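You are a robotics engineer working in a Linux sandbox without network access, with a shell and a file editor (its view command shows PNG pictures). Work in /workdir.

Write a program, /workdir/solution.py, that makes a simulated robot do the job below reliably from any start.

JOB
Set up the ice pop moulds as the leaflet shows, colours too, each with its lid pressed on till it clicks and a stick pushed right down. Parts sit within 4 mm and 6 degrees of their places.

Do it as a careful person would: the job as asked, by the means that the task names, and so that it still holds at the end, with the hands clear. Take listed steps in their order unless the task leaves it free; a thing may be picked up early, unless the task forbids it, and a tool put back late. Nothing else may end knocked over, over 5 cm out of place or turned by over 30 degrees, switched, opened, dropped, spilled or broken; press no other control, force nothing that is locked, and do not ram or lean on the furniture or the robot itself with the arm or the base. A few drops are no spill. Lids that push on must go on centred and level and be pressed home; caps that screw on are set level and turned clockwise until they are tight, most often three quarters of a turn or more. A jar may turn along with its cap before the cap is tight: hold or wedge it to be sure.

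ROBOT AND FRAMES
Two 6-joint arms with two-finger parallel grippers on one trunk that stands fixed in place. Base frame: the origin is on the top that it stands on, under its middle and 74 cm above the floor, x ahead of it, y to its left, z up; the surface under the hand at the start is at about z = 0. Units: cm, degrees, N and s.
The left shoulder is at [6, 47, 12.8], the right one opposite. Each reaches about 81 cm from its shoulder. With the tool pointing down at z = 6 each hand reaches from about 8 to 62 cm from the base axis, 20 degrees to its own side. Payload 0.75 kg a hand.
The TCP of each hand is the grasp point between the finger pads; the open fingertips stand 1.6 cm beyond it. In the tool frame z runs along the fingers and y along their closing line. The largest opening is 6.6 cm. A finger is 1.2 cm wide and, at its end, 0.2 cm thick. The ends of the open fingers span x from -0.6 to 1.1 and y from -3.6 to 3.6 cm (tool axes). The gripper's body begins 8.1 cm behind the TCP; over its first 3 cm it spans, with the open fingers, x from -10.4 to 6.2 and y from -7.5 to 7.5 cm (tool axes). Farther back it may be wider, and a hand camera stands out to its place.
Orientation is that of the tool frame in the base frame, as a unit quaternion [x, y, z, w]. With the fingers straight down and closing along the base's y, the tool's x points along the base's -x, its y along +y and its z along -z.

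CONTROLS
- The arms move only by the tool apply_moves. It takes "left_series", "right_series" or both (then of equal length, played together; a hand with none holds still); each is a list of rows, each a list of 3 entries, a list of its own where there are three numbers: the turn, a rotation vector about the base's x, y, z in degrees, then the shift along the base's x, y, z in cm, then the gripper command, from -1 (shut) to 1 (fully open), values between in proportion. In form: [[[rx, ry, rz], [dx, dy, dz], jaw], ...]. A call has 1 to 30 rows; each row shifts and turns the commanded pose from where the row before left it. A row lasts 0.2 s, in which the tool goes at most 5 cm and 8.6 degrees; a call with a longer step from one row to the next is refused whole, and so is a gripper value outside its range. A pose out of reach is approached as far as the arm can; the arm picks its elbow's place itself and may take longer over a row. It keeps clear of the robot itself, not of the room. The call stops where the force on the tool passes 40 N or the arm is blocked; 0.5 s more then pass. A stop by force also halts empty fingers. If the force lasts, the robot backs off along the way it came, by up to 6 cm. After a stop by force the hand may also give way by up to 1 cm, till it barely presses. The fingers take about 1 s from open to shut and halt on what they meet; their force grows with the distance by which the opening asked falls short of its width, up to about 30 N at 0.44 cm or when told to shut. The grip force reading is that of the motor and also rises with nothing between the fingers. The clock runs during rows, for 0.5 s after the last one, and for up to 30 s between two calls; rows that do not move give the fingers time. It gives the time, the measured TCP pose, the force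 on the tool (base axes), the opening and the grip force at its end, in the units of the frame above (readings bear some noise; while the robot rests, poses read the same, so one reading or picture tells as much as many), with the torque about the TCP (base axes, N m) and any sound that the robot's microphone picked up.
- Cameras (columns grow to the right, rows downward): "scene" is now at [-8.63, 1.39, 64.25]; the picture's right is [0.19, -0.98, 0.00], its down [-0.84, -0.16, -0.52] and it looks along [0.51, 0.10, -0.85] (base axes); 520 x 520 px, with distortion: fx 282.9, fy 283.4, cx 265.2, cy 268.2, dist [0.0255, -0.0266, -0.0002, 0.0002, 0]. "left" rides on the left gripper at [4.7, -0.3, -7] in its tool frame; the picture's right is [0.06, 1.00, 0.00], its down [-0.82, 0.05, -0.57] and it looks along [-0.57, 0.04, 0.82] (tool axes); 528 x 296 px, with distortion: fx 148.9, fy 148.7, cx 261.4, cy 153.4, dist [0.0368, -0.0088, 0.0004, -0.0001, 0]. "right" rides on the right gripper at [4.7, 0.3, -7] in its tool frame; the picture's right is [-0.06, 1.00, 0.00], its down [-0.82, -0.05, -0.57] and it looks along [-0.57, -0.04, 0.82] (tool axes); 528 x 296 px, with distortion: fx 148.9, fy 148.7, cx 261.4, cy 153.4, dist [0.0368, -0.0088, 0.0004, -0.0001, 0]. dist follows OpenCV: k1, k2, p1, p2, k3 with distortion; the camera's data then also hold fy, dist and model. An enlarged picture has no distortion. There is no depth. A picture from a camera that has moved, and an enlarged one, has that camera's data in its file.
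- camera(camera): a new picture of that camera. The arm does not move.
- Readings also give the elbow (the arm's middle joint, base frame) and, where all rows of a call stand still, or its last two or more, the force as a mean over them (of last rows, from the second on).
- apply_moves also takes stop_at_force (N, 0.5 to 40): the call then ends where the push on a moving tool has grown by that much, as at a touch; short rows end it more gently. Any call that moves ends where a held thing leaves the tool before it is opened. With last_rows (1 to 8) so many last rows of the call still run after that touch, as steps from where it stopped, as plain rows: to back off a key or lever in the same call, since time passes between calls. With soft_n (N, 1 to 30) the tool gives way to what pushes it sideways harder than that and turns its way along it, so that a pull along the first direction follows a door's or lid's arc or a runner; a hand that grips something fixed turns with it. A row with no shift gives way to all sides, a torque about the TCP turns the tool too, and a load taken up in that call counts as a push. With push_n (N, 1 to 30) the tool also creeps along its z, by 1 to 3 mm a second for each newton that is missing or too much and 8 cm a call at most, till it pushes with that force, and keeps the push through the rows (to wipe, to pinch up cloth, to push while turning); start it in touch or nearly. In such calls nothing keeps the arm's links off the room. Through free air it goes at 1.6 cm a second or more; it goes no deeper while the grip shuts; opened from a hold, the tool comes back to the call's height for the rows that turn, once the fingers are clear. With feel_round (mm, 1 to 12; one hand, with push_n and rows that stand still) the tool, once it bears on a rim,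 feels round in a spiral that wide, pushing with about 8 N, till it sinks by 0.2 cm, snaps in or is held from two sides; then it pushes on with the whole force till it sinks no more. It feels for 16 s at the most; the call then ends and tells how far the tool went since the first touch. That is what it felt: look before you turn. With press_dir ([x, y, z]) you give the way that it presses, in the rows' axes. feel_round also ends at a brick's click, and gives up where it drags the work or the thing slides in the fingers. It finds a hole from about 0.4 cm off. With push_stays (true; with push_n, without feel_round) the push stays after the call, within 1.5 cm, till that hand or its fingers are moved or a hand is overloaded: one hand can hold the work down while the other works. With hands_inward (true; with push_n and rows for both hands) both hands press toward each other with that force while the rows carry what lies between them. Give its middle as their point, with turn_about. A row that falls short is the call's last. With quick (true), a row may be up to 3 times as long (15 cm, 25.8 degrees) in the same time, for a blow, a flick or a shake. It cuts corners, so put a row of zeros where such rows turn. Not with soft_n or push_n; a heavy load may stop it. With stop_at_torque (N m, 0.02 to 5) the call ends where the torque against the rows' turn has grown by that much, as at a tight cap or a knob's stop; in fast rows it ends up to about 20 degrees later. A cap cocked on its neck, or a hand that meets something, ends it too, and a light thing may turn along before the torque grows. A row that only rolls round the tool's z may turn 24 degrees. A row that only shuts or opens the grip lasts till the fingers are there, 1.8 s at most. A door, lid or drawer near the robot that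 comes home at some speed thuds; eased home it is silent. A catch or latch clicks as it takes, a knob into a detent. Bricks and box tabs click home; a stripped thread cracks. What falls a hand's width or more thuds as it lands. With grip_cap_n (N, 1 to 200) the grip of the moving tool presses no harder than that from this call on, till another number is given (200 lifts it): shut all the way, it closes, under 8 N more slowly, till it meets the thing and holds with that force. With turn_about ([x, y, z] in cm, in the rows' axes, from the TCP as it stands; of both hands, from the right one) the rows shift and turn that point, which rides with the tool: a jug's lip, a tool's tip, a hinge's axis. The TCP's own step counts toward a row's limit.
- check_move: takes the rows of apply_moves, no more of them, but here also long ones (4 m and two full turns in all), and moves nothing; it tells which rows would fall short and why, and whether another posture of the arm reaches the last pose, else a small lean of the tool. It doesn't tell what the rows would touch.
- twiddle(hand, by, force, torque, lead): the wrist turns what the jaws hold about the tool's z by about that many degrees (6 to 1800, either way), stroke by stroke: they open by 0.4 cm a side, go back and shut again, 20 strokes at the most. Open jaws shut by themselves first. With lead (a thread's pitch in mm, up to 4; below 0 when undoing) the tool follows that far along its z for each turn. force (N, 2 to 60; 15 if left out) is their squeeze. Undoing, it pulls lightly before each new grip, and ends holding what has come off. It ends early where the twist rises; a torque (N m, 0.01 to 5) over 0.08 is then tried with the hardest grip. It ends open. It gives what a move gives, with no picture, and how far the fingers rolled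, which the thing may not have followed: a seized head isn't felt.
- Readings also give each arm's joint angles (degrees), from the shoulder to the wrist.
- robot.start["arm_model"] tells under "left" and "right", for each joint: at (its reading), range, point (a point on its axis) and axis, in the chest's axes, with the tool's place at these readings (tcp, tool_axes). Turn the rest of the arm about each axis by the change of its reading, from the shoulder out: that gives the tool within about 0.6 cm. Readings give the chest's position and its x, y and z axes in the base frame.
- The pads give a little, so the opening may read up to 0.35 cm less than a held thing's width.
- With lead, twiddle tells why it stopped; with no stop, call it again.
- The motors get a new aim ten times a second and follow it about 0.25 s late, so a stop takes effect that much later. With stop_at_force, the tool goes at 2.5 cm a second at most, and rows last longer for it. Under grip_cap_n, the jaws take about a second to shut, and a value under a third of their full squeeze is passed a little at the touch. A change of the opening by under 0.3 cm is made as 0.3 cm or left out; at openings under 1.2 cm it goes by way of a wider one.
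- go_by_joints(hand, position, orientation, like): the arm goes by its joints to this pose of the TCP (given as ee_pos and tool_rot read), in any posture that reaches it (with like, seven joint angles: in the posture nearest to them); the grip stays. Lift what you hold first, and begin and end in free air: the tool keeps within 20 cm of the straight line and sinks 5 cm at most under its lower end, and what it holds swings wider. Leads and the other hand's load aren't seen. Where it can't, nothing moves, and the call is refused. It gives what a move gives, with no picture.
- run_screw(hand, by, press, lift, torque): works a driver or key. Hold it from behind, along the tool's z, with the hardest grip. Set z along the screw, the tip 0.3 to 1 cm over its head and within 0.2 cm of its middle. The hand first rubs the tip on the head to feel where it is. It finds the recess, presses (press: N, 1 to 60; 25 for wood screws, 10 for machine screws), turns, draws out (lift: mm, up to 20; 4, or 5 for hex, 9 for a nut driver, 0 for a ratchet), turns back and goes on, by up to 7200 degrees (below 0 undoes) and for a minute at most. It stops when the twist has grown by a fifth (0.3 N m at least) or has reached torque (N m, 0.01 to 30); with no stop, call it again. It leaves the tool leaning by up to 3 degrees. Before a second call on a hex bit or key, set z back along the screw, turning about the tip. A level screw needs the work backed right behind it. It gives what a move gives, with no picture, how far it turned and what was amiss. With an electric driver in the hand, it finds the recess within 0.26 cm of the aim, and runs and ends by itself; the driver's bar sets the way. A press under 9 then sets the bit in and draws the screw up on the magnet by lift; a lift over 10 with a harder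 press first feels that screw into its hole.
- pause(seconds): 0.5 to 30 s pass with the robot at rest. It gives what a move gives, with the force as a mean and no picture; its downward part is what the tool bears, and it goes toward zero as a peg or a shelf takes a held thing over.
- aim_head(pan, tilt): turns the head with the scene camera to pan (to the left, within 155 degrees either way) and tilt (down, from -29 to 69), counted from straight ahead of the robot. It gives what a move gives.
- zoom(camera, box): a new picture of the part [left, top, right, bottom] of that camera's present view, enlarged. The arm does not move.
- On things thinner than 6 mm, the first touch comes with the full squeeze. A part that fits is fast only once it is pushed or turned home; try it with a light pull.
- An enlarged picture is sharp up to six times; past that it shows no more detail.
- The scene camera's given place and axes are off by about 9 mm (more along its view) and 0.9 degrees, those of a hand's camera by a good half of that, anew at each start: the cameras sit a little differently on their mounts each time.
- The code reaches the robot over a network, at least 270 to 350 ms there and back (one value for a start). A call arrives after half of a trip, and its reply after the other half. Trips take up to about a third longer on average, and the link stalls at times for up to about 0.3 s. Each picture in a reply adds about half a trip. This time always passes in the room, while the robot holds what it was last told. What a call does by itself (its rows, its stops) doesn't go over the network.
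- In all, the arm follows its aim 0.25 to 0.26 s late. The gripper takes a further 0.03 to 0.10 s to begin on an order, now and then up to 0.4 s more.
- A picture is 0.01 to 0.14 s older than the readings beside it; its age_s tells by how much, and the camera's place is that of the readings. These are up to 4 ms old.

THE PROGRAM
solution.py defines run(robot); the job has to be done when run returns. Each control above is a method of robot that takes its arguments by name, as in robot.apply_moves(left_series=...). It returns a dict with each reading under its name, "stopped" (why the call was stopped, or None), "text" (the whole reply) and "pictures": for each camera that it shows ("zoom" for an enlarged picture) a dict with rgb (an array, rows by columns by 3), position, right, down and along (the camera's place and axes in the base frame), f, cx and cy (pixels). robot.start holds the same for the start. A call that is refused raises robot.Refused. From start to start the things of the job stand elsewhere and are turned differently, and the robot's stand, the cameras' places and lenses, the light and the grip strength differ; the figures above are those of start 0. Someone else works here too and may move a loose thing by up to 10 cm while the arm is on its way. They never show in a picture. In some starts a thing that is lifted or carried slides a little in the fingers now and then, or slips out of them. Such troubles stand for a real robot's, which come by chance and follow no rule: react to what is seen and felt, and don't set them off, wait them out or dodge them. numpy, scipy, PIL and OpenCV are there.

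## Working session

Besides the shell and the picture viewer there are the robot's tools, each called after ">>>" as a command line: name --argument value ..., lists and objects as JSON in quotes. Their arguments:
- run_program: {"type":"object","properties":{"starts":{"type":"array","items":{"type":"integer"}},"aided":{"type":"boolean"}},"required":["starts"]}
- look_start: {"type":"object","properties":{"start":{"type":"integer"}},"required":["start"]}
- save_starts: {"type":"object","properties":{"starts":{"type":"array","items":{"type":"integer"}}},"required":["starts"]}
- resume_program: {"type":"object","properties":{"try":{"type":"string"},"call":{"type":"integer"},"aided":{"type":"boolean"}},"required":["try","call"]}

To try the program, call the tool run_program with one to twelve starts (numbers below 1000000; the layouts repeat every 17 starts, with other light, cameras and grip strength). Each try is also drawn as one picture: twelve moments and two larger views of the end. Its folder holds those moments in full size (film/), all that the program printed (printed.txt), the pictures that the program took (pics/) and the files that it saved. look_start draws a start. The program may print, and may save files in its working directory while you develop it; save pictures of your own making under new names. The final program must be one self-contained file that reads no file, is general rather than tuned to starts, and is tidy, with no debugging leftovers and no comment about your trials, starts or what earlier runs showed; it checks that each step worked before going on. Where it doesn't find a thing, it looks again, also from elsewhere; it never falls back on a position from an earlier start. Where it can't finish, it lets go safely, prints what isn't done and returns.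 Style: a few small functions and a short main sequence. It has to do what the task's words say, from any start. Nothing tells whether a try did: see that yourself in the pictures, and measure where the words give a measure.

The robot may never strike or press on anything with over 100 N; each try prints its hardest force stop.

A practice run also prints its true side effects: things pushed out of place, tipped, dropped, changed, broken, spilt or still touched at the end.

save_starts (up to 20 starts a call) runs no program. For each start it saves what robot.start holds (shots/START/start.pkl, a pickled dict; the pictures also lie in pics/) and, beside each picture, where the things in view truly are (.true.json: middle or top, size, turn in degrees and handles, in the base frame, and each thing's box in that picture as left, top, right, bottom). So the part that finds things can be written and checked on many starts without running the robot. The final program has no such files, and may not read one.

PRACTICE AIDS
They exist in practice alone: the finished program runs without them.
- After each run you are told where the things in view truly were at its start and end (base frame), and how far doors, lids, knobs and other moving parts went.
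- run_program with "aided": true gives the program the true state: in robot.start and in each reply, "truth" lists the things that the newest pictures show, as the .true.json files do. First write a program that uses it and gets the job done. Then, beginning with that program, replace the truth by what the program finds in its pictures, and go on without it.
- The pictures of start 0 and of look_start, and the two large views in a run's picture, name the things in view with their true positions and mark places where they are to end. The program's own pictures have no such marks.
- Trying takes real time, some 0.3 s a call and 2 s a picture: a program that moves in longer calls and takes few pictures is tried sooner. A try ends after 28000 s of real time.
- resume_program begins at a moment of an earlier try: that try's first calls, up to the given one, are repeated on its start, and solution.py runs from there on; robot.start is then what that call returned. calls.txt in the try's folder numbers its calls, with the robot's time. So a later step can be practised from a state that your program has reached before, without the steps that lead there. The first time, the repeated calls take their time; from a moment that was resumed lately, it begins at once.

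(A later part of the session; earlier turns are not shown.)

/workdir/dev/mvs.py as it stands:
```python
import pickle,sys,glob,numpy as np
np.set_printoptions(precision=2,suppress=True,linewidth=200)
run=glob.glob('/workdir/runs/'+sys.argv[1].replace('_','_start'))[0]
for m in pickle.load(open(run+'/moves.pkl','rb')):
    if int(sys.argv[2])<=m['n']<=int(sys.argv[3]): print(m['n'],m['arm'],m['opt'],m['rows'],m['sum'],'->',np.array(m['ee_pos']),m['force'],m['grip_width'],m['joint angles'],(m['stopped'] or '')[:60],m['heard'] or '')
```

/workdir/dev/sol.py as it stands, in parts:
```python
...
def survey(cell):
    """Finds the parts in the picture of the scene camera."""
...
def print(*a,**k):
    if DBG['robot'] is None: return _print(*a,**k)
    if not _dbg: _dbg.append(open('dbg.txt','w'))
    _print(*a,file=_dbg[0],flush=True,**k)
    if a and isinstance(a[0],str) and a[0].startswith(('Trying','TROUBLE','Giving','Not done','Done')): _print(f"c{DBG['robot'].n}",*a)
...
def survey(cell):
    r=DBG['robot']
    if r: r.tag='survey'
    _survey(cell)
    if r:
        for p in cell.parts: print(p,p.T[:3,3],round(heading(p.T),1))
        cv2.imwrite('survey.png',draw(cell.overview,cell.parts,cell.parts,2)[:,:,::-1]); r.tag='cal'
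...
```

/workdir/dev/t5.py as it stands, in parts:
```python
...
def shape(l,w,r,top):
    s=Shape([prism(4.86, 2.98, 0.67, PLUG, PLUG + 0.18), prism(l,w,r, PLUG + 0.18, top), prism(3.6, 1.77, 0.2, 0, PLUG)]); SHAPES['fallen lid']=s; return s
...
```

```bash
cd /workdir/runs; python3 - <<'EOF'
import glob,re,numpy as np,pickle
np.set_printoptions(precision=2,suppress=True,linewidth=200)
for f in sorted(glob.glob('02[3-5]_*/dbg.txt')+glob.glob('030_*/dbg.txt')):
    kind=None;Z=[];out='';L=open(f).readlines()
    for i,l in enumerate(L):
        if l.startswith('CARRY'): kind=l.split()[2]
        v=re.findall(r'\[([^\]]*)\]',l)
        if kind=='stick' and l.startswith('   down') : Z.append([float(l.split()[1]),float(v[0].split()[2]),float(v[1].split()[2]),'True' in l])
        if l.startswith('   home') and float(v[0].split()[2])>.27:
            nxt=[x for x in L[i+1:i+8] if 'inspect' in x]; out+=f" | {kind} home {v[0].split()[2]} "+(nxt[0][11:42] if nxt else 'retry')
    Z=np.array(Z)
    if len(Z): print(f[:12],' '.join(f"{(Z[m,1]-Z[m,0]).mean():.2f}/{Z[m,2].mean():.1f}" for h in (6.9,4.3,2.3,.3) for m in [abs(Z[:,0]-h)<.01]),int((1-Z[:,3]).sum()),out)
EOF
```

```text
023_start238 0.09/1.3 0.04/1.2 0.18/1.0 0.34/1.4 0 
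023_start239 0.41/1.1 0.25/1.3 0.27/1.2 0.22/1.8 2 
023_start243 0.55/0.6 -0.06/1.1 0.21/0.8 0.46/1.4 6 
023_start245 0.02/0.9 0.08/1.2 0.05/1.5 0.06/1.5 1 
023_start246 0.02/0.6 0.01/0.9 0.36/1.6 0.07/1.5 2 
023_start248 -0.37/1.9 0.15/1.1 0.30/1.2 0.22/1.7 1 
023_start250 0.26/1.2 -0.00/1.3 0.11/1.3 0.16/1.3 1 
023_start251 0.24/0.8 0.36/1.3 0.21/1.0 0.16/1.4 1 
023_start252 0.62/0.5 0.10/1.0 0.22/1.2 0.36/1.3 6 
024_start244 0.35/0.6 0.08/0.9 0.12/0.7 0.42/1.3 5 
024_start247 0.14/1.1 -0.12/1.0 0.49/1.5 0.14/1.1 0 
024_start300 0.69/0.4 0.03/1.4 0.16/1.4 0.41/1.1 5 
024_start301 -0.00/1.6 0.03/0.9 0.30/1.4 0.07/1.1 0 
024_start302 0.19/0.8 0.30/1.3 0.16/1.4 0.17/1.1 1 
024_start303 0.42/1.2 0.16/1.3 0.23/1.0 0.44/1.7 3 
024_start304 0.73/0.3 -0.13/1.3 0.14/1.4 0.29/2.2 5  | stick home 0.3 True [-0.03  0.01  0.01  0.29  
024_start305 0.07/1.5 0.21/1.5 0.06/1.4 0.19/1.5 0 
025_start242 0.60/0.1 -0.12/0.9 0.31/1.6 0.40/1.4 5 
025_start244 0.00/1.3 0.23/1.1 0.30/1.2 0.10/1.0 0 
025_start247 0.55/0.7 0.21/1.3 0.21/1.5 0.10/1.3 3 
025_start303 0.23/0.6 0.03/1.3 0.33/1.2 0.23/1.4 2 
025_start306 0.28/0.8 0.31/1.3 0.18/1.5 0.04/1.4 3 
025_start307 0.32/1.0 0.13/1.0 0.31/1.4 0.22/1.2 3  | holder home 0.66 retry
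025_start308 0.39/0.3 0.19/1.2 0.16/1.2 0.24/1.2 4 
025_start309 0.31/1.3 0.20/1.8 0.11/1.2 0.37/1.6 2 
030_start400 0.15/1.0 0.11/1.2 0.34/1.5 -0.02/1.4 1 
030_start401 -0.08/1.3 -0.08/0.9 0.20/1.0 0.31/1.3 0 
030_start402 0.34/0.9 0.20/1.5 0.16/1.3 0.17/1.7 1 
030_start403 0.40/0.6 0.09/1.1 0.05/1.0 0.32/1.1 2  | mould home 0.45 retry | mould home 0.48 retry | mould home 0.52 retry | mould home 0.45 retry | mould home 0.56 retry | mould home 1.1 retry
030_start404 -0.10/1.2 0.20/0.8 0.40/1.8 0.13/1.5 0 
030_start405 0.02/0.9 0.13/0.9 0.18/1.2 0.24/1.2 0 
030_start406 0.32/0.4 0.03/1.4 0.23/1.4 0.30/2.2 2  | stick home 0.39 True [-0.06  0.04 -0.02  0.09 -
030_start407 0.11/0.8 0.06/1.0 0.09/1.2 0.12/1.4 2 
030_start408 0.08/1.4 0.07/1.0 0.27/1.6 0.08/1.6 0 
030_start409 -0.07/0.5 0.28/1.4 0.20/1.2 0.17/1.6 1 
030_start410 0.39/0.8 0.24/0.8 0.17/1.1 0.50/1.3 5  | stick home 1.15 retry | stick home 0.59 retry
030_start411 0.14/0.8 0.11/1.1 0.16/1.2 0.20/1.2 2 
```

```bash
cd /workdir/runs; f=030_start410/dbg.txt; n=$(grep -n "home.* 1.15" $f | head -1 | cut -d: -f1); sed -n "$((n-24)),$((n+50))p" $f | grep -v -E "still there wood stick 0.9|standx|lidx|side" | cut -c1-130; echo; grep -n -B6 -A1 "Trying" $f | cut -c1-150
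```

```text
   inspect True [ 0.04 -0.06 -0.07  0.09  0.07  0.31]
CARRY wood stick c 655 t 1238.4
plan wood stick right 0.11 0.2 0.04 white lid
   fit#172 c658 stickx1 ok 0.69 n 119 tries 11 [-0.08 -0.37  0.06  0.18  0.01 -0.06]
   fit#173 c660 stickx1 ok 0.67 n 136 tries 11 [-0.01  0.05 -0.01  0.09  0.09 -0.05]
   width 0.08 [-2.2 -1.8  0.7] [ 0.   -0.1   0.14  0.37 -0.23 -0.07]
   fit#177 c670 stickx1 ok 0.80 n 74 tries 1 [-0.05 -0.07 -0.   -0.41 -0.19  0.57]
   fit#181 c673 stickx1 ok 0.84 n 74 tries 1 [ 0.15 -0.03  0.15 -0.23  0.55  0.61]
   over [ 0.05 -0.01  8.86 -0.22 -0.39  0.03]
   down 6.9 True [ 0.12  0.14  7.09  0.16 -0.12 -0.02] [0.3 6.7 1.5]
   down 6.299999999999999 True [-0.04 -0.03  6.22 -0.18  0.19 -0.07] [1.1 6.  1.6]
   down 4.3 True [0.01 0.14 4.19 0.28 0.06 0.48] [0.  7.6 0.4]
   down 2.3 True [-0.05 -0.18  2.26 -0.41  0.09 -0.17] [-0.1  4.   1. ]
   !! c 679 stopped in row 4 (right hand): the force on the tool changed by as much as was asked; the commanded pose now l None
   !! c 680 stopped in row 4 (right hand): the force on the tool changed by as much as was asked; the commanded pose now l None
   down 0.3 False [ 0.1  -0.09  2.14 -0.2  -0.71 -0.21] [-1.  -4.3 -1.7]
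   home [ 0.53  0.03  1.15  0.02 -1.51 -0.3 ]
   fit#185 c687 stickx1 ok 0.84 n 91 tries 1 [ 0.05 -0.02  0.05  0.28  0.85  0.4 ]
   fit#189 c690 stickx1 ok 0.86 n 92 tries 1 [-0.14 -0.04 -0.11  0.25  0.12  0.1 ]
   over [-0.16 -0.03  8.71  0.01  0.43 -0.  ]
   !! c 695 stopped in row 3 (right hand): the force on the tool changed by as much as was asked; the commanded pose now l None
   !! c 696 stopped in row 4 (right hand): the force on the tool changed by as much as was asked; the commanded pose now l None
   down 6.9 False [-0.02 -0.07  8.18  0.09  0.36  0.03] [-0.7 -1.2 -1.4]
   fit#193 c700 stickx1 ok 0.85 n 86 tries 1 [ 0.01 -0.04  0.04  0.15 -0.06  0.33]
   fit#197 c703 stickx1 ok 0.83 n 86 tries 1 [-0.07 -0.06 -0.05 -0.    0.11  0.19]
   over [ 0.02 -0.04  8.5   0.22  0.43  0.21]
   down 6.9 True [-0.05 -0.04  6.7   0.24  0.27 -0.15] [0.5 7.6 1.3]
   down 6.299999999999999 True [ 0.01 -0.05  6.37 -0.08 -0.07  0.03] [2.6 6.8 1.4]
   down 4.3 True [ 0.08 -0.01  4.35 -0.24 -0.25  0.14] [0.4 6.  0.1]
   down 2.3 True [-0.01  0.18  2.62  0.18 -0.15  0.09] [-0.4  1.1  1.7]
   !! c 709 stopped in row 5 (right hand): the force on the tool changed by as much as was asked; the commanded pose now l None
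   down 0.3 True [ 0.23  0.    1.2   0.07 -0.8  -0.15] [ 0.9 -3.5  3.2]
   home [ 0.29  0.14  0.59  0.16 -0.88 -0.11]
   fit#201 c717 stickx1 ok 0.88 n 100 tries 1 [ 0.12 -0.05  0.09  0.13  0.69  0.26]
   fit#205 c720 stickx1 ok 0.92 n 105 tries 1 [ 0.04 -0.05  0.04  0.04  0.32  0.23]
   over [-0.02  0.05  8.97  0.1  -0.03  0.08]
   !! c 722 stopped in row 7 (right hand): the force on the tool changed by as much as was asked; the commanded pose now l None
   !! c 723 stopped in row 1 (right hand): the force on the tool changed by as much as was asked; the commanded pose now l None
   down 6.9 False [ 0.09 -0.    8.7  -0.09 -1.1   0.05] [-0.1  1.5  1.7]

369-   fit#156 c569 stickx1 ok 0.99 n 53 tries 1 [ 0.   -0.01 -0.07 -0.19  0.12 -0.48]
370-   inspect True [ 0.   -0.01 -0.07 -0.19  0.12 -0.48]
371-CARRY wood stick c 569 t 1046.0
372-plan wood stick right 0.16 0.2 0.16 white lid
373-   fit#157 c571 stickx1 FAILED 0.00 n 13 tries 11 [ 0.  0.  0. -0. -0. -0.]
374-   width 1.78 [4.3 1.3 1.2] [-0.64  4.74 -4.59 -0.22 -0.67  0.56]
375:Trying again: the fingers did not get hold of the wood stick.
376-   group blue holder [-0.23  0.16  0.01 -0.03 -0.02  0.29]
--
391-   stock {'leaflet': 1, 'stand': 1, 'rack': 1, 'holder': 1, 'mould': 6, 'lid': 6, 'stick': 6} missing []
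392-CARRY wood stick c 597 t 1111.4
393-plan wood stick right 0.16 0.2 0.16 white lid
394-   fit#158 c599 stickx1 ok 0.66 n 131 tries 11 [ 0.06 -0.12 -0.02  0.46 -0.16 -1.47]
395-   fit#159 c601 stickx1 ok 0.70 n 144 tries 11 [ 0.01 -0.01 -0.    0.38 -0.11 -0.26]
396-   width 0.0 [-2.1 -3.2 -1.2] [ 0.01 -0.21  0.09  0.11  0.19  0.24]
397:Trying again: the fingers did not get hold of the wood stick.
398-   group blue holder [-0.22  0.16  0.01 -0.03 -0.02  0.3 ]
```

```bash
cd /workdir/runs; grep -n -E "FAILED|Trying|MADE|TRUTH|stock|group" 030_start406/dbg.txt 030_start410/dbg.txt 030_start407/dbg.txt 030_start403/dbg.txt| cut -c10-170
```

```text
406/dbg.txt:22:   group steel stand [ 0.    0.02  0.   -0.   -0.   -0.26]
406/dbg.txt:254:Trying again: the fingers did not get hold of the wood stick.
406/dbg.txt:255:   group blue holder [-0.08 -0.21 -0.01  0.04  0.09 -0.54]
406/dbg.txt:257:   group wood row [ 1.39  1.01 -0.01 -0.   -0.    0.72]
406/dbg.txt:264:   stock {'leaflet': 1, 'stand': 1, 'rack': 1, 'holder': 1, 'mould': 6, 'lid': 6, 'stick': 6} missing []
406/dbg.txt:270:   fit#102 c458 standx14 FAILED 0.00 n 0 tries 11 [ 0. -0.  0. -0. -0.  0.]
406/dbg.txt:271:   group blue holder [-0.08 -0.22 -0.01  0.04  0.09 -0.54]
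406/dbg.txt:297:   fit#115 c503 standx15 FAILED 0.00 n 0 tries 11 [-0.  0.  0.  0. -0.  0.]
406/dbg.txt:298:   group blue holder [ 0.02 -0.02  0.02 -0.01  0.05 -0.13]
406/dbg.txt:300:   fit#117 c509 lidx1 FAILED 0.00 n 13 tries 11 [0. 0. 0. 0. 0. 0.]
406/dbg.txt:305:   fit#121 c512 lidx1 FAILED 0.00 n 11 tries 11 [ 0. -0.  0.  0.  0. -0.]
406/dbg.txt:449:   group blue holder [-0.13 -0.02 -0.01 -0.    0.    0.01]
410/dbg.txt:22:   group steel stand [ 0.04 -0.    0.01 -0.    0.    0.11]
410/dbg.txt:373:   fit#157 c571 stickx1 FAILED 0.00 n 13 tries 11 [ 0.  0.  0. -0. -0. -0.]
410/dbg.txt:375:Trying again: the fingers did not get hold of the wood stick.
410/dbg.txt:376:   group blue holder [-0.23  0.16  0.01 -0.03 -0.02  0.29]
410/dbg.txt:378:   group wood row None
410/dbg.txt:386:   MADE 1 c 591 (array([ 47.44, -19.52,   8.79]), array([ 0., -0.,  1.]), 121, True, 0) cpu 8.2
410/dbg.txt:387:   TRUTH ice pop stick [47.4, -20.9, 6.3] -60.0 0
410/dbg.txt:389:   MADE 2 c 597 (array([ 45.77, -16.54,   6.29]), array([0.04, 0.02, 1.  ]), 124, True, 0) cpu 8.5
410/dbg.txt:390:   TRUTH ice pop stick [45.8, -17.8, 6.3] -60.0 2
410/dbg.txt:391:   stock {'leaflet': 1, 'stand': 1, 'rack': 1, 'holder': 1, 'mould': 6, 'lid': 6, 'stick': 6} missing []
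410/dbg.txt:397:Trying again: the fingers did not get hold of the wood stick.
410/dbg.txt:398:   group blue holder [-0.22  0.16  0.01 -0.03 -0.02  0.3 ]
410/dbg.txt:407:   MADE 3 c 625 (array([ 47.43, -19.52,   8.3 ]), array([ 0.  , -0.01,  1.  ]), -59, True, 0) cpu 7.6
410/dbg.txt:408:   TRUTH ice pop stick [47.4, -20.9, 6.3] -60.0 0
410/dbg.txt:409:   stock {'leaflet': 1, 'stand': 1, 'rack': 1, 'holder': 1, 'mould': 6, 'lid': 6, 'stick': 6} missing []
410/dbg.txt:539:   group blue holder [-0.1   0.11  0.02  0.01  0.02  0.1 ]
407/dbg.txt:28:   group steel stand [-0.02  0.   -0.01  0.    0.   -0.03]
407/dbg.txt:30:   group wood row [ 0.03  0.03 -0.    0.    0.   -0.08]
407/dbg.txt:50:   MADE 1 c 89 None cpu 8.4
407/dbg.txt:51:   TRUTH mould lid [35.7, -28.0, 1.1] -108.0 0
407/dbg.txt:53:   MADE 2 c 100 None cpu 6.9
407/dbg.txt:54:   TRUTH mould lid [35.7, -28.0, 1.1] -108.0 0
407/dbg.txt:56:   MADE 3 c 129 None cpu 7.8
407/dbg.txt:57:   TRUTH mould lid [35.7, -28.0, 1.1] -108.0 0
407/dbg.txt:59:   MADE 4 c 142 None cpu 7.5
407/dbg.txt:60:   TRUTH mould lid [35.7, -28.0, 1.1] -108.0 0
407/dbg.txt:62:   MADE 5 c 149 None cpu 6.7
407/dbg.txt:63:   TRUTH mould lid [35.7, -28.0, 1.1] -108.0 0
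407/dbg.txt:65:   MADE 6 c 156 None cpu 6.7
407/dbg.txt:66:   TRUTH mould lid [35.7, -28.0, 1.1] -108.0 0
407/dbg.txt:68:   MADE 7 c 162 None cpu 7.9
407/dbg.txt:69:   TRUTH mould lid [35.7, -28.0, 1.1] -108.0 0
407/dbg.txt:71:   MADE 8 c 169 None cpu 6.3
407/dbg.txt:72:   TRUTH mould lid [35.7, -28.0, 1.1] -108.0 0
407/dbg.txt:74:   MADE 9 c 182 None cpu 7.5
407/dbg.txt:75:   TRUTH mould lid [29.8, -46.3, 1.1] -62.0 0
407/dbg.txt:77:   MADE 10 c 189 None cpu 7.6
407/dbg.txt:78:   TRUTH mould lid [29.8, -46.3, 1.1] -62.0 0
407/dbg.txt:80:   MADE 11 c 196 None cpu 7.3
407/dbg.txt:81:   TRUTH mould lid [29.8, -46.3, 1.1] -62.0 0
407/dbg.txt:83:   MADE 12 c 204 (array([ 14.89, -59.8 ,   1.05]), array([0., 0., 1.]), -178, False, 0) cpu 7.0
407/dbg.txt:84:   TRUTH mould lid [29.8, -46.3, 1.1] -62.0 0
407/dbg.txt:467:Trying again: the wood stick has slipped out of the fingers.
407/dbg.txt:468:   group blue holder [-0.08 -0.08  0.02 -0.05 -0.04 -0.1 ]
407/dbg.txt:476:   MADE 13 c 757 (array([ 31.36, -26.72,   0.2 ]), array([-0.36,  0.93,  0.  ]), -159, True, 0) cpu 8.7
407/dbg.txt:477:   TRUTH ice pop stick [30.7, -26.2, 0.1] -159.0 90
407/dbg.txt:478:   stock {'leaflet': 1, 'stand': 1, 'rack': 1, 'holder': 1, 'mould': 6, 'lid': 6, 'stick': 6} missing []
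407/dbg.txt:510:   group blue holder [-0.15 -0.05 -0.01 -0.   -0.    0.47]
403/dbg.txt:22:   group steel stand [ 0.01 -0.04  0.   -0.    0.    0.  ]
403/dbg.txt:140:Trying again: the pink mould does not go into its place.
403/dbg.txt:142:   group blue holder [-0.03  0.04  0.02 -0.01  0.05  0.  ]
403/dbg.txt:161:   MADE 1 c 311 (array([ 50.28, -17.62,   8.75]), array([-0.03,  0.01,  1.  ]), -95, True, 0) cpu 10.1
403/dbg.txt:162:   TRUTH ice pop stick [50.6, -16.5, 6.3] -95.0 1
403/dbg.txt:163:   stock {'leaflet': 1, 'stand': 1, 'mould': 6, 'lid': 6, 'rack': 1, 'holder': 1, 'stick': 6} missing []
403/dbg.txt:508:   group blue holder [ 0.18 -0.05  0.03 -0.   -0.    0.17]
```

```bash
cd /workdir/runs; python3 - <<'EOF'
import cv2,numpy as np
R=lambda p:cv2.imread('030_start'+p+'.jpg')
def row(ims):
    r=np.hstack(ims); return np.pad(r,((0,0),(0,max(0,1584-r.shape[1])),(0,0)))[:,:1584]
cv2.imwrite('/workdir/dev/a.png',np.vstack([row([R('410/f157'),R('410/f158'),R('410/f172')]),R('410/m01'),R('410/m02'),R('403/m01')]))
EOF
sed -n 376,392p 030_start410/dbg.txt | cut -c1-120; sed -n 142,163p 030_start403/dbg.txt | cut -c1-100 | grep -v -E "lid|mould"
```

```text
   group blue holder [-0.23  0.16  0.01 -0.03 -0.02  0.29]
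   still there wood row 0.05 138
   group wood row None
   still there wood stick 0.04 130
   still there wood stick 0.03 129
   still there wood stick 0.06 127
   still there wood stick 0.09 124
   still there wood stick 0.07 124
   still there wood stick 0.08 121
   made out wood stick 149 0.71 [ 47.44 -19.52   8.79] [ 0. -0.  1.] 0
   MADE 1 c 591 (array([ 47.44, -19.52,   8.79]), array([ 0., -0.,  1.]), 121, True, 0) cpu 8.2
   TRUTH ice pop stick [47.4, -20.9, 6.3] -60.0 0
   made out wood stick 100 0.65 [ 45.77 -16.54   6.29] [-0.04 -0.02 -1.  ] 0
   MADE 2 c 597 (array([ 45.77, -16.54,   6.29]), array([0.04, 0.02, 1.  ]), 124, True, 0) cpu 8.5
   TRUTH ice pop stick [45.8, -17.8, 6.3] -60.0 2
   stock {'leaflet': 1, 'stand': 1, 'rack': 1, 'holder': 1, 'mould': 6, 'lid': 6, 'stick': 6} missing []
CARRY wood stick c 597 t 1111.4
   group blue holder [-0.03  0.04  0.02 -0.01  0.05  0.  ]
   still there wood row 0.73 254
   still there wood stick 0.11 130
   still there wood stick 0.97 126
   still there wood stick 0.97 125
   still there wood stick 0.95 122
   still there wood stick 0.98 122
   still there wood stick 0.97 122
   made out wood stick 162 0.73 [ 50.28 -17.62   8.75] [-0.03  0.01  1.  ] 0
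   MADE 1 c 311 (array([ 50.28, -17.62,   8.75]), array([-0.03,  0.01,  1.  ]), -95, True, 0) cpu 10
   TRUTH ice pop stick [50.6, -16.5, 6.3] -95.0 1
```

View /workdir/dev/a.png

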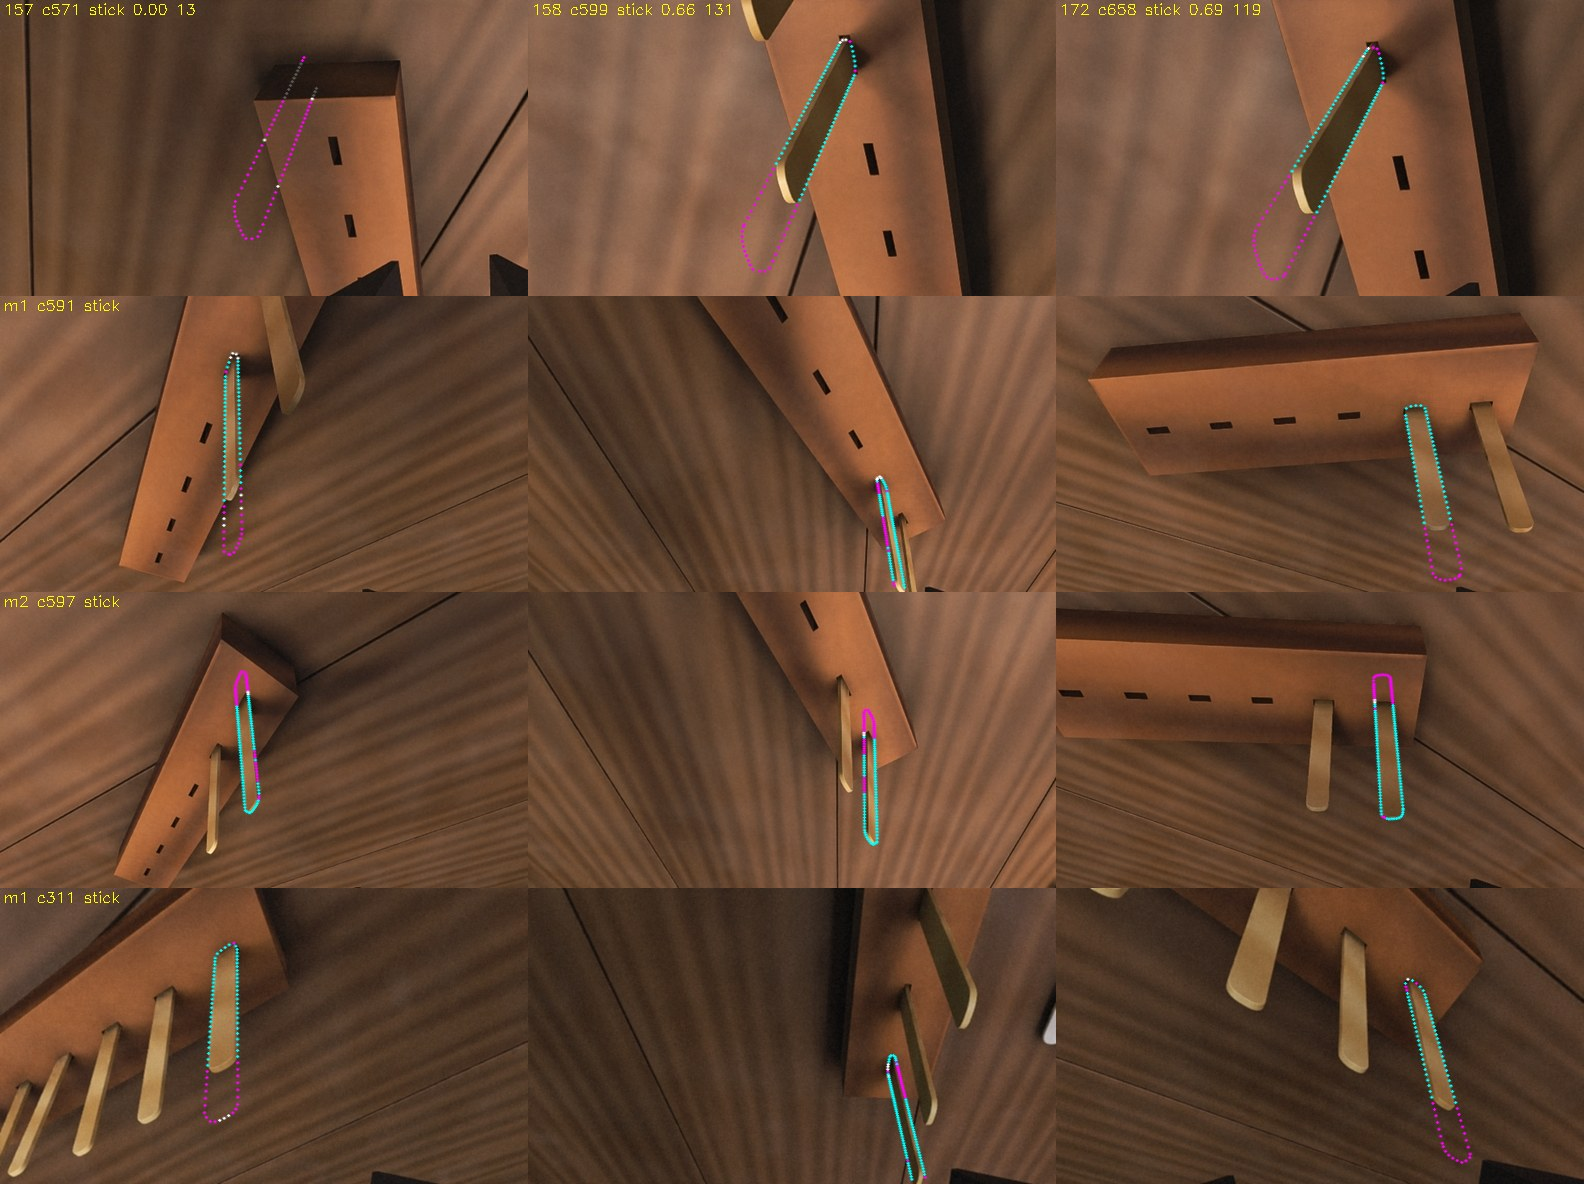

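```bash
cd /workdir/runs; python3 - <<'EOF'
import cv2,numpy as np
R=lambda p:cv2.imread('030_start'+p+'.jpg')
def row(ims):
    r=np.hstack(ims); return np.pad(r,((0,0),(0,max(0,1584-r.shape[1])),(0,0)))[:,:1584]
s=cv2.resize(cv2.imread('030_start407/survey.png'),(592,592),interpolation=cv2.INTER_AREA)
cv2.imwrite('/workdir/dev/a.png',np.vstack([row([R('406/f102'),R('406/f115'),R('406/f116')]),row([s,np.vstack([R('407/m01')[:,:992],R('407/m05')[:,:992]])])]))
EOF
sed -n 248,310p 030_start406/dbg.txt | cut -c1-110 | grep -v -E "still there wood stick|down"
```

```text
   inspect True [ 0.15  0.07  0.1  -0.19  0.22 -0.26]
CARRY wood stick c 408 t 707.5
plan wood stick left 3.57 0.2 3.24 white lid
   fit#98 c412 stickx1 ok 0.72 n 144 tries 1 [-0.59 -0.14 -0.    1.06  0.84 -4.4 ]
   fit#99 c414 stickx1 ok 0.66 n 113 tries 11 [-0.06  0.   -0.    0.09  0.07 -0.46]
   width 1.8 [-4.8  2.5 22.9] [-1.01 -0.09 -0.62 -0.17 -1.09  0.23]
Trying again: the fingers did not get hold of the wood stick.
   group blue holder [-0.08 -0.21 -0.01  0.04  0.09 -0.54]
   still there wood row 0.27 250
   group wood row [ 1.39  1.01 -0.01 -0.   -0.    0.72]
   stock {'leaflet': 1, 'stand': 1, 'rack': 1, 'holder': 1, 'mould': 6, 'lid': 6, 'stick': 6} missing []
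CARRY wood stick c 440 t 755.2
plan wood stick left 3.69 0.2 1.96 white lid
   fit#100 c443 stickx1 ok 0.85 n 131 tries 1 [ 0.    0.2  -0.01 -1.94 -2.77 -2.13]
   fit#101 c445 stickx1 ok 0.85 n 154 tries 1 [ 0.08 -0.05 -0.    0.08 -0.11 -0.51]
   width 0.07 [ 0.1 -1.   0.5] [ 0.16 -0.09  0.17  0.32  0.3  -0.15]
   fit#102 c458 standx14 FAILED 0.00 n 0 tries 11 [ 0. -0.  0. -0. -0.  0.]
   group blue holder [-0.08 -0.22 -0.01  0.04  0.09 -0.54]
   fit#103 c464 standx14 ok 0.95 n 293 tries 1 [ 0.06  0.24 -0.22  0.14 -0.1  -0.02]
   fit#104 c464 lidx1 ok 0.99 n 60 tries 1 [ 0.01 -0.    0.   -0.   -0.   -0.12]
   fit#105 c465 lidx1 ok 1.00 n 114 tries 1 [-0.02 -0.09 -0.   -0.    0.   -0.  ]
   side 0.97 111
   fit#106 c465 stickx1 ok 0.95 n 273 tries 1 [-0.01  0.01 -0.1  -0.4  -0.79  0.3 ]
   fit#107 c467 standx14 ok 0.98 n 295 tries 1 [-0.01  0.03 -0.04  0.08 -0.07  0.02]
   fit#108 c467 lidx1 ok 1.00 n 71 tries 1 [-0.   -0.    0.   -0.   -0.   -0.15]
   fit#109 c468 lidx1 ok 1.00 n 119 tries 1 [ 0.01 -0.04 -0.   -0.    0.   -0.  ]
   side 0.96 114
   fit#110 c468 stickx1 ok 0.94 n 273 tries 1 [ 0.05  0.01 -0.03 -0.54 -0.33  0.13]
   over [-0.03 -0.1   8.75 -0.27  0.12 -0.32]
   home [-0.27 -0.08 -0.13 -0.33  0.53 -0.08]
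   fit#111 c482 standx14 ok 0.85 n 418 tries 1 [-0.02  0.02 -0.09  0.49 -0.3  -0.48]
   fit#112 c482 stickx1 ok 0.94 n 66 tries 1 [-0.05  0.01  0.06 -0.25 -0.17 -0.91]
   inspect True [-0.05  0.01  0.06 -0.25 -0.17 -0.91]
CARRY wood stick c 482 t 832.7
plan wood stick left 3.83 0.2 3.24 white lid
   fit#113 c485 stickx1 ok 0.94 n 183 tries 1 [ 0.09 -0.09 -0.   -0.42 -1.52 -1.8 ]
   fit#114 c487 stickx1 ok 0.91 n 187 tries 1 [-0.12  0.05 -0.01 -0.23  0.05 -0.07]
   width 0.07 [0.3 0.9 0.2] [-0.35  0.03 -0.24 -0.06 -0.3   0.18]
   fit#115 c503 standx15 FAILED 0.00 n 0 tries 11 [-0.  0.  0.  0. -0.  0.]
   group blue holder [ 0.02 -0.02  0.02 -0.01  0.05 -0.13]
   fit#116 c509 standx15 ok 0.97 n 376 tries 1 [ 0.06  0.03  0.03 -0.11 -0.09 -0.05]
   fit#117 c509 lidx1 FAILED 0.00 n 13 tries 11 [0. 0. 0. 0. 0. 0.]
   fit#118 c510 lidx1 ok 1.00 n 122 tries 1 [ 0.01 -0.17  0.    0.   -0.    0.  ]
   side 0.99 57
   fit#119 c510 stickx1 ok 0.92 n 244 tries 1 [-0.02 -0.02 -0.14 -0.21  1.93 -0.41]
   fit#120 c512 standx15 ok 0.96 n 367 tries 1 [ 0.03  0.   -0.01 -0.07 -0.04  0.11]
   fit#121 c512 lidx1 FAILED 0.00 n 11 tries 11 [ 0. -0.  0.  0.  0. -0.]
   fit#122 c513 lidx1 ok 1.00 n 125 tries 1 [ 0.04 -0.15  0.    0.   -0.   -0.  ]
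   side 0.95 33
   fit#123 c513 stickx1 ok 0.97 n 221 tries 1 [-0.32 -0.02 -0.28 -0.1  -0.41 -0.29]
   over [-0.01 -0.06  8.92  0.02  0.27 -0.23]
```

View /workdir/dev/a.png

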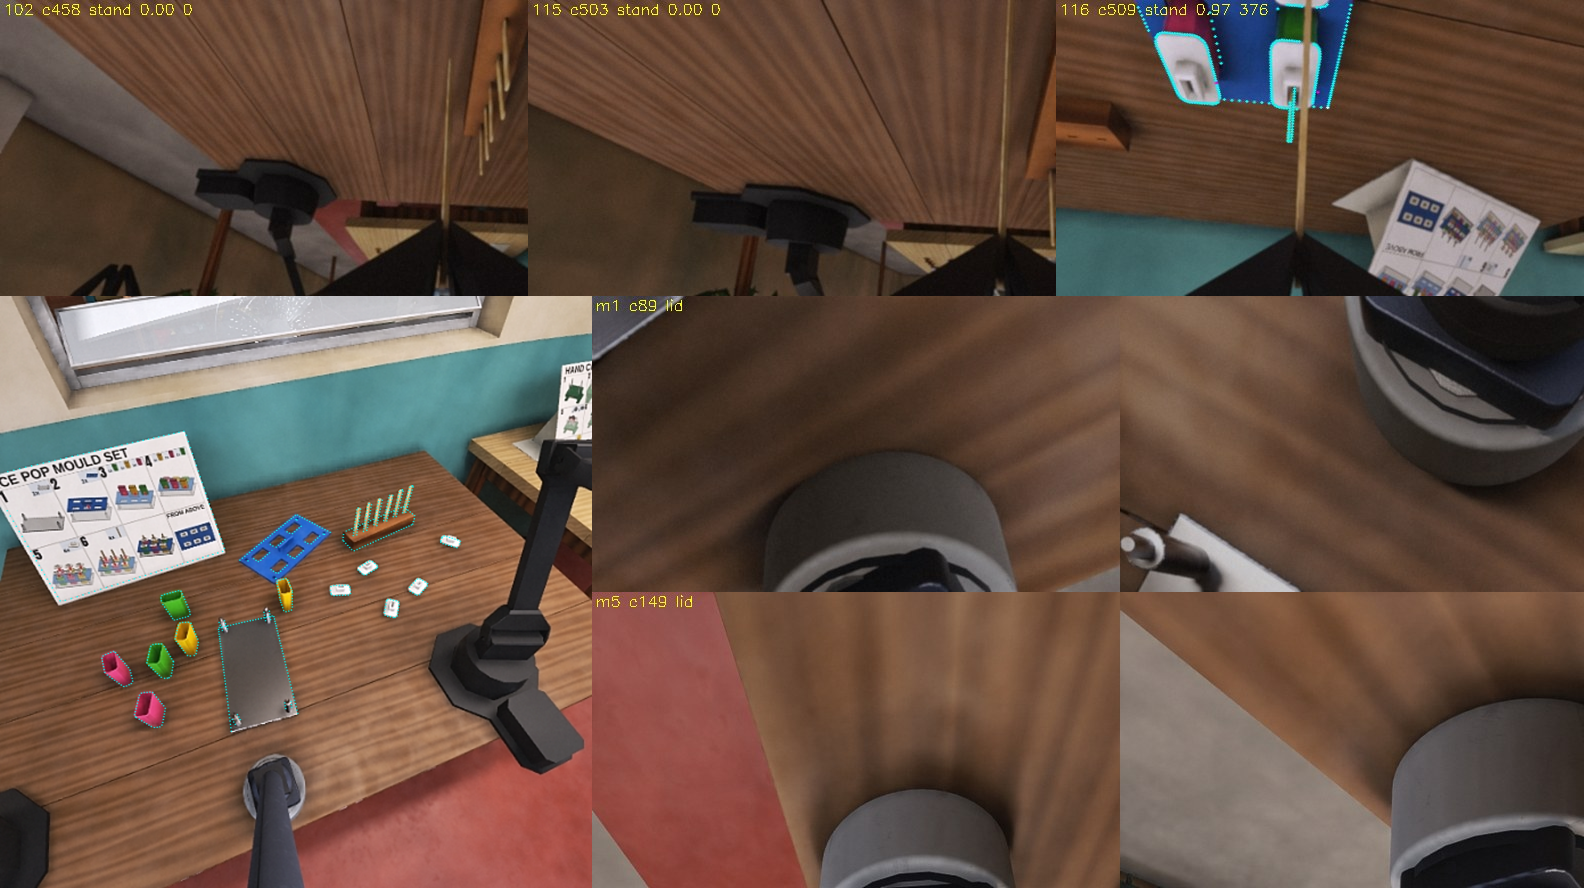

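```bash
cd /workdir/dev; python3 mvs.py 030_406 449 464 | cut -c1-190; python3 mvs.py 030_406 411 422 | cut -c1-190; sed -n 20,26p ../runs/030_start406/dbg.txt; grep -E "^(wood|brown)" ../runs/030_start406/dbg.txt; grep -E "^(left|right) " ../runs/030_start406/dbg.txt
```

```text
449 left {} 2 [-0.48 -0.36 -1.28] -> [46.25 -3.76 11.03] [-1.0, -0.7, 0.2] 1.77 [45.6, 44.9, 0.0, 49.8, 23.3, 58.4, -53.5]  
450 left {} 1 [ 0.05 -0.13  0.16] -> [46.11 -3.82 11.06] [-2.7, 4.1, -0.9] 1.77 [45.7, 45.1, 0.0, 49.1, 23.1, 59.3, -53.4]  
451 left {} 1 [ 0.38  0.37 -0.49] -> [46.06 -3.77 10.49] [-4.9, 5.1, -1.0] 1.77 [45.7, 45.7, 0.0, 48.8, 23.1, 59.7, -53.3]  
452 left {} 1 [ 0.13 -0.04  1.24] -> [46.25 -3.9  10.58] [1.7, -2.4, -0.1] 1.77 [45.7, 45.7, 0.0, 48.9, 23.4, 59.0, -53.1]  
453 left {} 1 [-0.46 -0.18  0.25] -> [46.26 -3.88 10.6 ] [4.7, -4.8, -1.1] 1.77 [45.6, 45.7, 0.0, 49.0, 23.4, 58.9, -53.1]  
454 left {'grip_cap_n': 200} 3 [0 0 0] -> [46.12 -3.79 10.64] [0.1, -1.0, 0.5] 0.07 [45.7, 45.5, 0.0, 49.0, 23.1, 59.4, -53.1]  
455 left {} 6 [0.17 0.03 3.49] -> [46.41 -3.85 14.05] [-1.1, 1.0, -0.7] 0.07 [45.7, 45.6, 0.0, 42.3, 21.4, 65.1, -49.7]  
456 left {} 30 [-16.88  20.46  11.22] -> [40.99  1.27 33.81] [0.3, -0.1, -0.9] 0.07 [45.7, 39.5, 0.0, 13.9, 20.4, 96.1, -35.8]  
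457 left {} 1 [-0.37  0.48 -2.68] -> [40.42  1.66 31.26] [5.3, -5.4, 2.8] 0.07 [45.6, 27.5, 0.0, 41.5, 21.0, 81.6, -40.9]  
459 left {} 13 [-0.05 -0.19 -9.  ] -> [40.26  1.88 22.2 ] [4.6, -4.4, 0.9] 0.07 [45.5, 22.8, 0.0, 66.6, 23.5, 63.4, -50.7]  
460 left {} 25 [-11.73  41.28   1.63] -> [28.6  43.25 25.53] [2.3, -0.1, 1.9] 0.07 [9.9, -24.6, 0.0, 109.0, -0.5, 95.2, 59.4]  
463 left {} 13 [  0.7  -26.62  -2.  ] -> [29.2  16.74 23.65] [-0.3, -1.6, 1.5] 0.07 [71.4, -4.1, 0.0, 101.7, -39.3, 76.8, 84.2]  
411 left {} 11 [ 8.   -9.62 -2.11] -> [51.18 -3.96 15.75] [-2.8, 3.2, -0.7] 1.77 [40.6, 58.7, 0.0, 17.3, 29.1, 73.3, -48.3]  
413 left {} 2 [-1.47 -1.04 -2.23] -> [49.72 -4.93 12.41] [3.2, -2.7, -1.8] 1.77 [41.7, 61.5, 0.0, 17.4, 30.2, 74.1, -50.8]  
415 left {} 3 [-2.41 -0.94  1.95] -> [47.45 -6.07 14.05] [4.6, -4.6, 0.3] 1.77 [43.9, 55.8, 0.0, 25.5, 30.1, 71.1, -51.2]  
416 left {} 1 [ 0.35  0.43 -0.21] -> [47.36 -5.94 13.82] [6.4, -6.1, 1.1] 1.77 [43.9, 54.7, 0.0, 28.1, 30.3, 70.0, -52.3]  
417 left {'stop_at_force': 6} 5 [ 0.01 -0.07 -2.48] -> [47.29 -5.9  11.87] [4.2, -4.5, 1.0] 1.77 [43.8, 52.8, 0.0, 35.8, 32.2, 64.6, -56.3]  
418 left {} 2 [-0.39 -0.39 -2.1 ] -> [47.32 -6.23 11.84] [1.2, -0.6, 7.4] 1.77 [43.8, 52.5, 0.0, 37.0, 33.3, 62.9, -57.4]  
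419 left {} 2 [ 0.05  0.22 -0.88] -> [47.26 -6.16 11.83] [-1.6, 0.8, 8.4] 1.77 [43.9, 52.7, 0.0, 36.2, 32.7, 63.7, -56.6]  
420 left {} 2 [ 0.34  0.58 -1.52] -> [47.21 -6.22 11.84] [-3.2, 1.2, 15.0] 1.77 [44.0, 53.2, 0.0, 35.4, 32.6, 64.3, -56.7]  
421 left {} 2 [ 0.13  0.25 -1.18] -> [47.32 -6.3  11.82] [-0.2, -0.7, 18.4] 1.8 [44.0, 52.9, 0.0, 36.1, 32.8, 63.4, -56.9]  
422 left {} 2 [-0.06  0.35 -1.19] -> [47.2  -6.26 11.79] [-4.8, 2.5, 22.9] 1.8 [44.0, 53.2, 0.0, 35.4, 32.8, 64.2, -56.4]  
   fit#2 c62 fingersx1 ok 0.95 n 48 tries 1 [ 0.29 -0.14 -0.03 -0.    0.   -0.  ]
   fingers [ 0.29 -0.14 -0.03]
   group steel stand [ 0.    0.02  0.   -0.   -0.   -0.26]
   still there blue holder 0.99 275
   still there pink mould 1.0 166
   still there pink mould 0.92 193
   still there green mould 0.99 185
right 9 [ 1.18  0.82 -0.06 -6.18 -0.75  1.85  0.21 -0.35  0.67  0.29 -0.25 -0.14 -0.6   0.8  -0.17 -0.19 -0.26 -0.01] 0.38066779564313863
left 9 [-0.87 -0.22  0.35  4.3  -0.08 -1.21 -0.17 -0.38 -0.01 -0.25 -0.34 -0.18  0.52  0.64 -0.01 -0.02 -0.1  -0.03] 0.4166615840798206
```

```bash
cd /workdir; ls; ls src dev; wc -l src/*.py
```

```text
__pycache__
bak
dev
pics
runs
shots
solution.py
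src
start0
dev:
a.png
b.png
b0.py
base0.py
build.sh
cal.pkl
cal1.py
cal2.py
cal3.py
cal4.py
ckp.py
dbg.py
df.py
dimfit.py
e2.py
e3.py
e4.py
e5.py
e6.py
e7.py
e8.py
ed.py
fake.py
fin.py
fm.py
g1.py
g2.py
g3.py
g4.py
lf.py
lint.py
m0.png
m1.png
mapcheck.py
mc.py
mc2.py
md.py
mont.py
mv.py
mvs.py
p.py
reach.py
resume.py
rp.py
s1.py
s10.py
s11.py
s12.py
s13.py
s14.py
s15.py
s16.py
s17.py
s18.py
s2.py
s3.py
s4.py
s5.py
s6.py
s7.py
s8.py
s9.py
show.py
sol.py
sol021.py
t1.py
t2.py
t3.py
t4.py
t5.py
t6.py
t7.py
t8.py
t9.py
tr.py
u1.py
u2.py
vis.py

src:
a_geom.py
b_shapes.py
c_vision.py
d_cell.py
e_arm.py
f_travel.py
g_plan.py
h_hands.py
i_job.py
   77 src/a_geom.py
  127 src/b_shapes.py
  226 src/c_vision.py
  205 src/d_cell.py
  191 src/e_arm.py
  150 src/f_travel.py
  208 src/g_plan.py
  285 src/h_hands.py
  287 src/i_job.py
 1756 total
```

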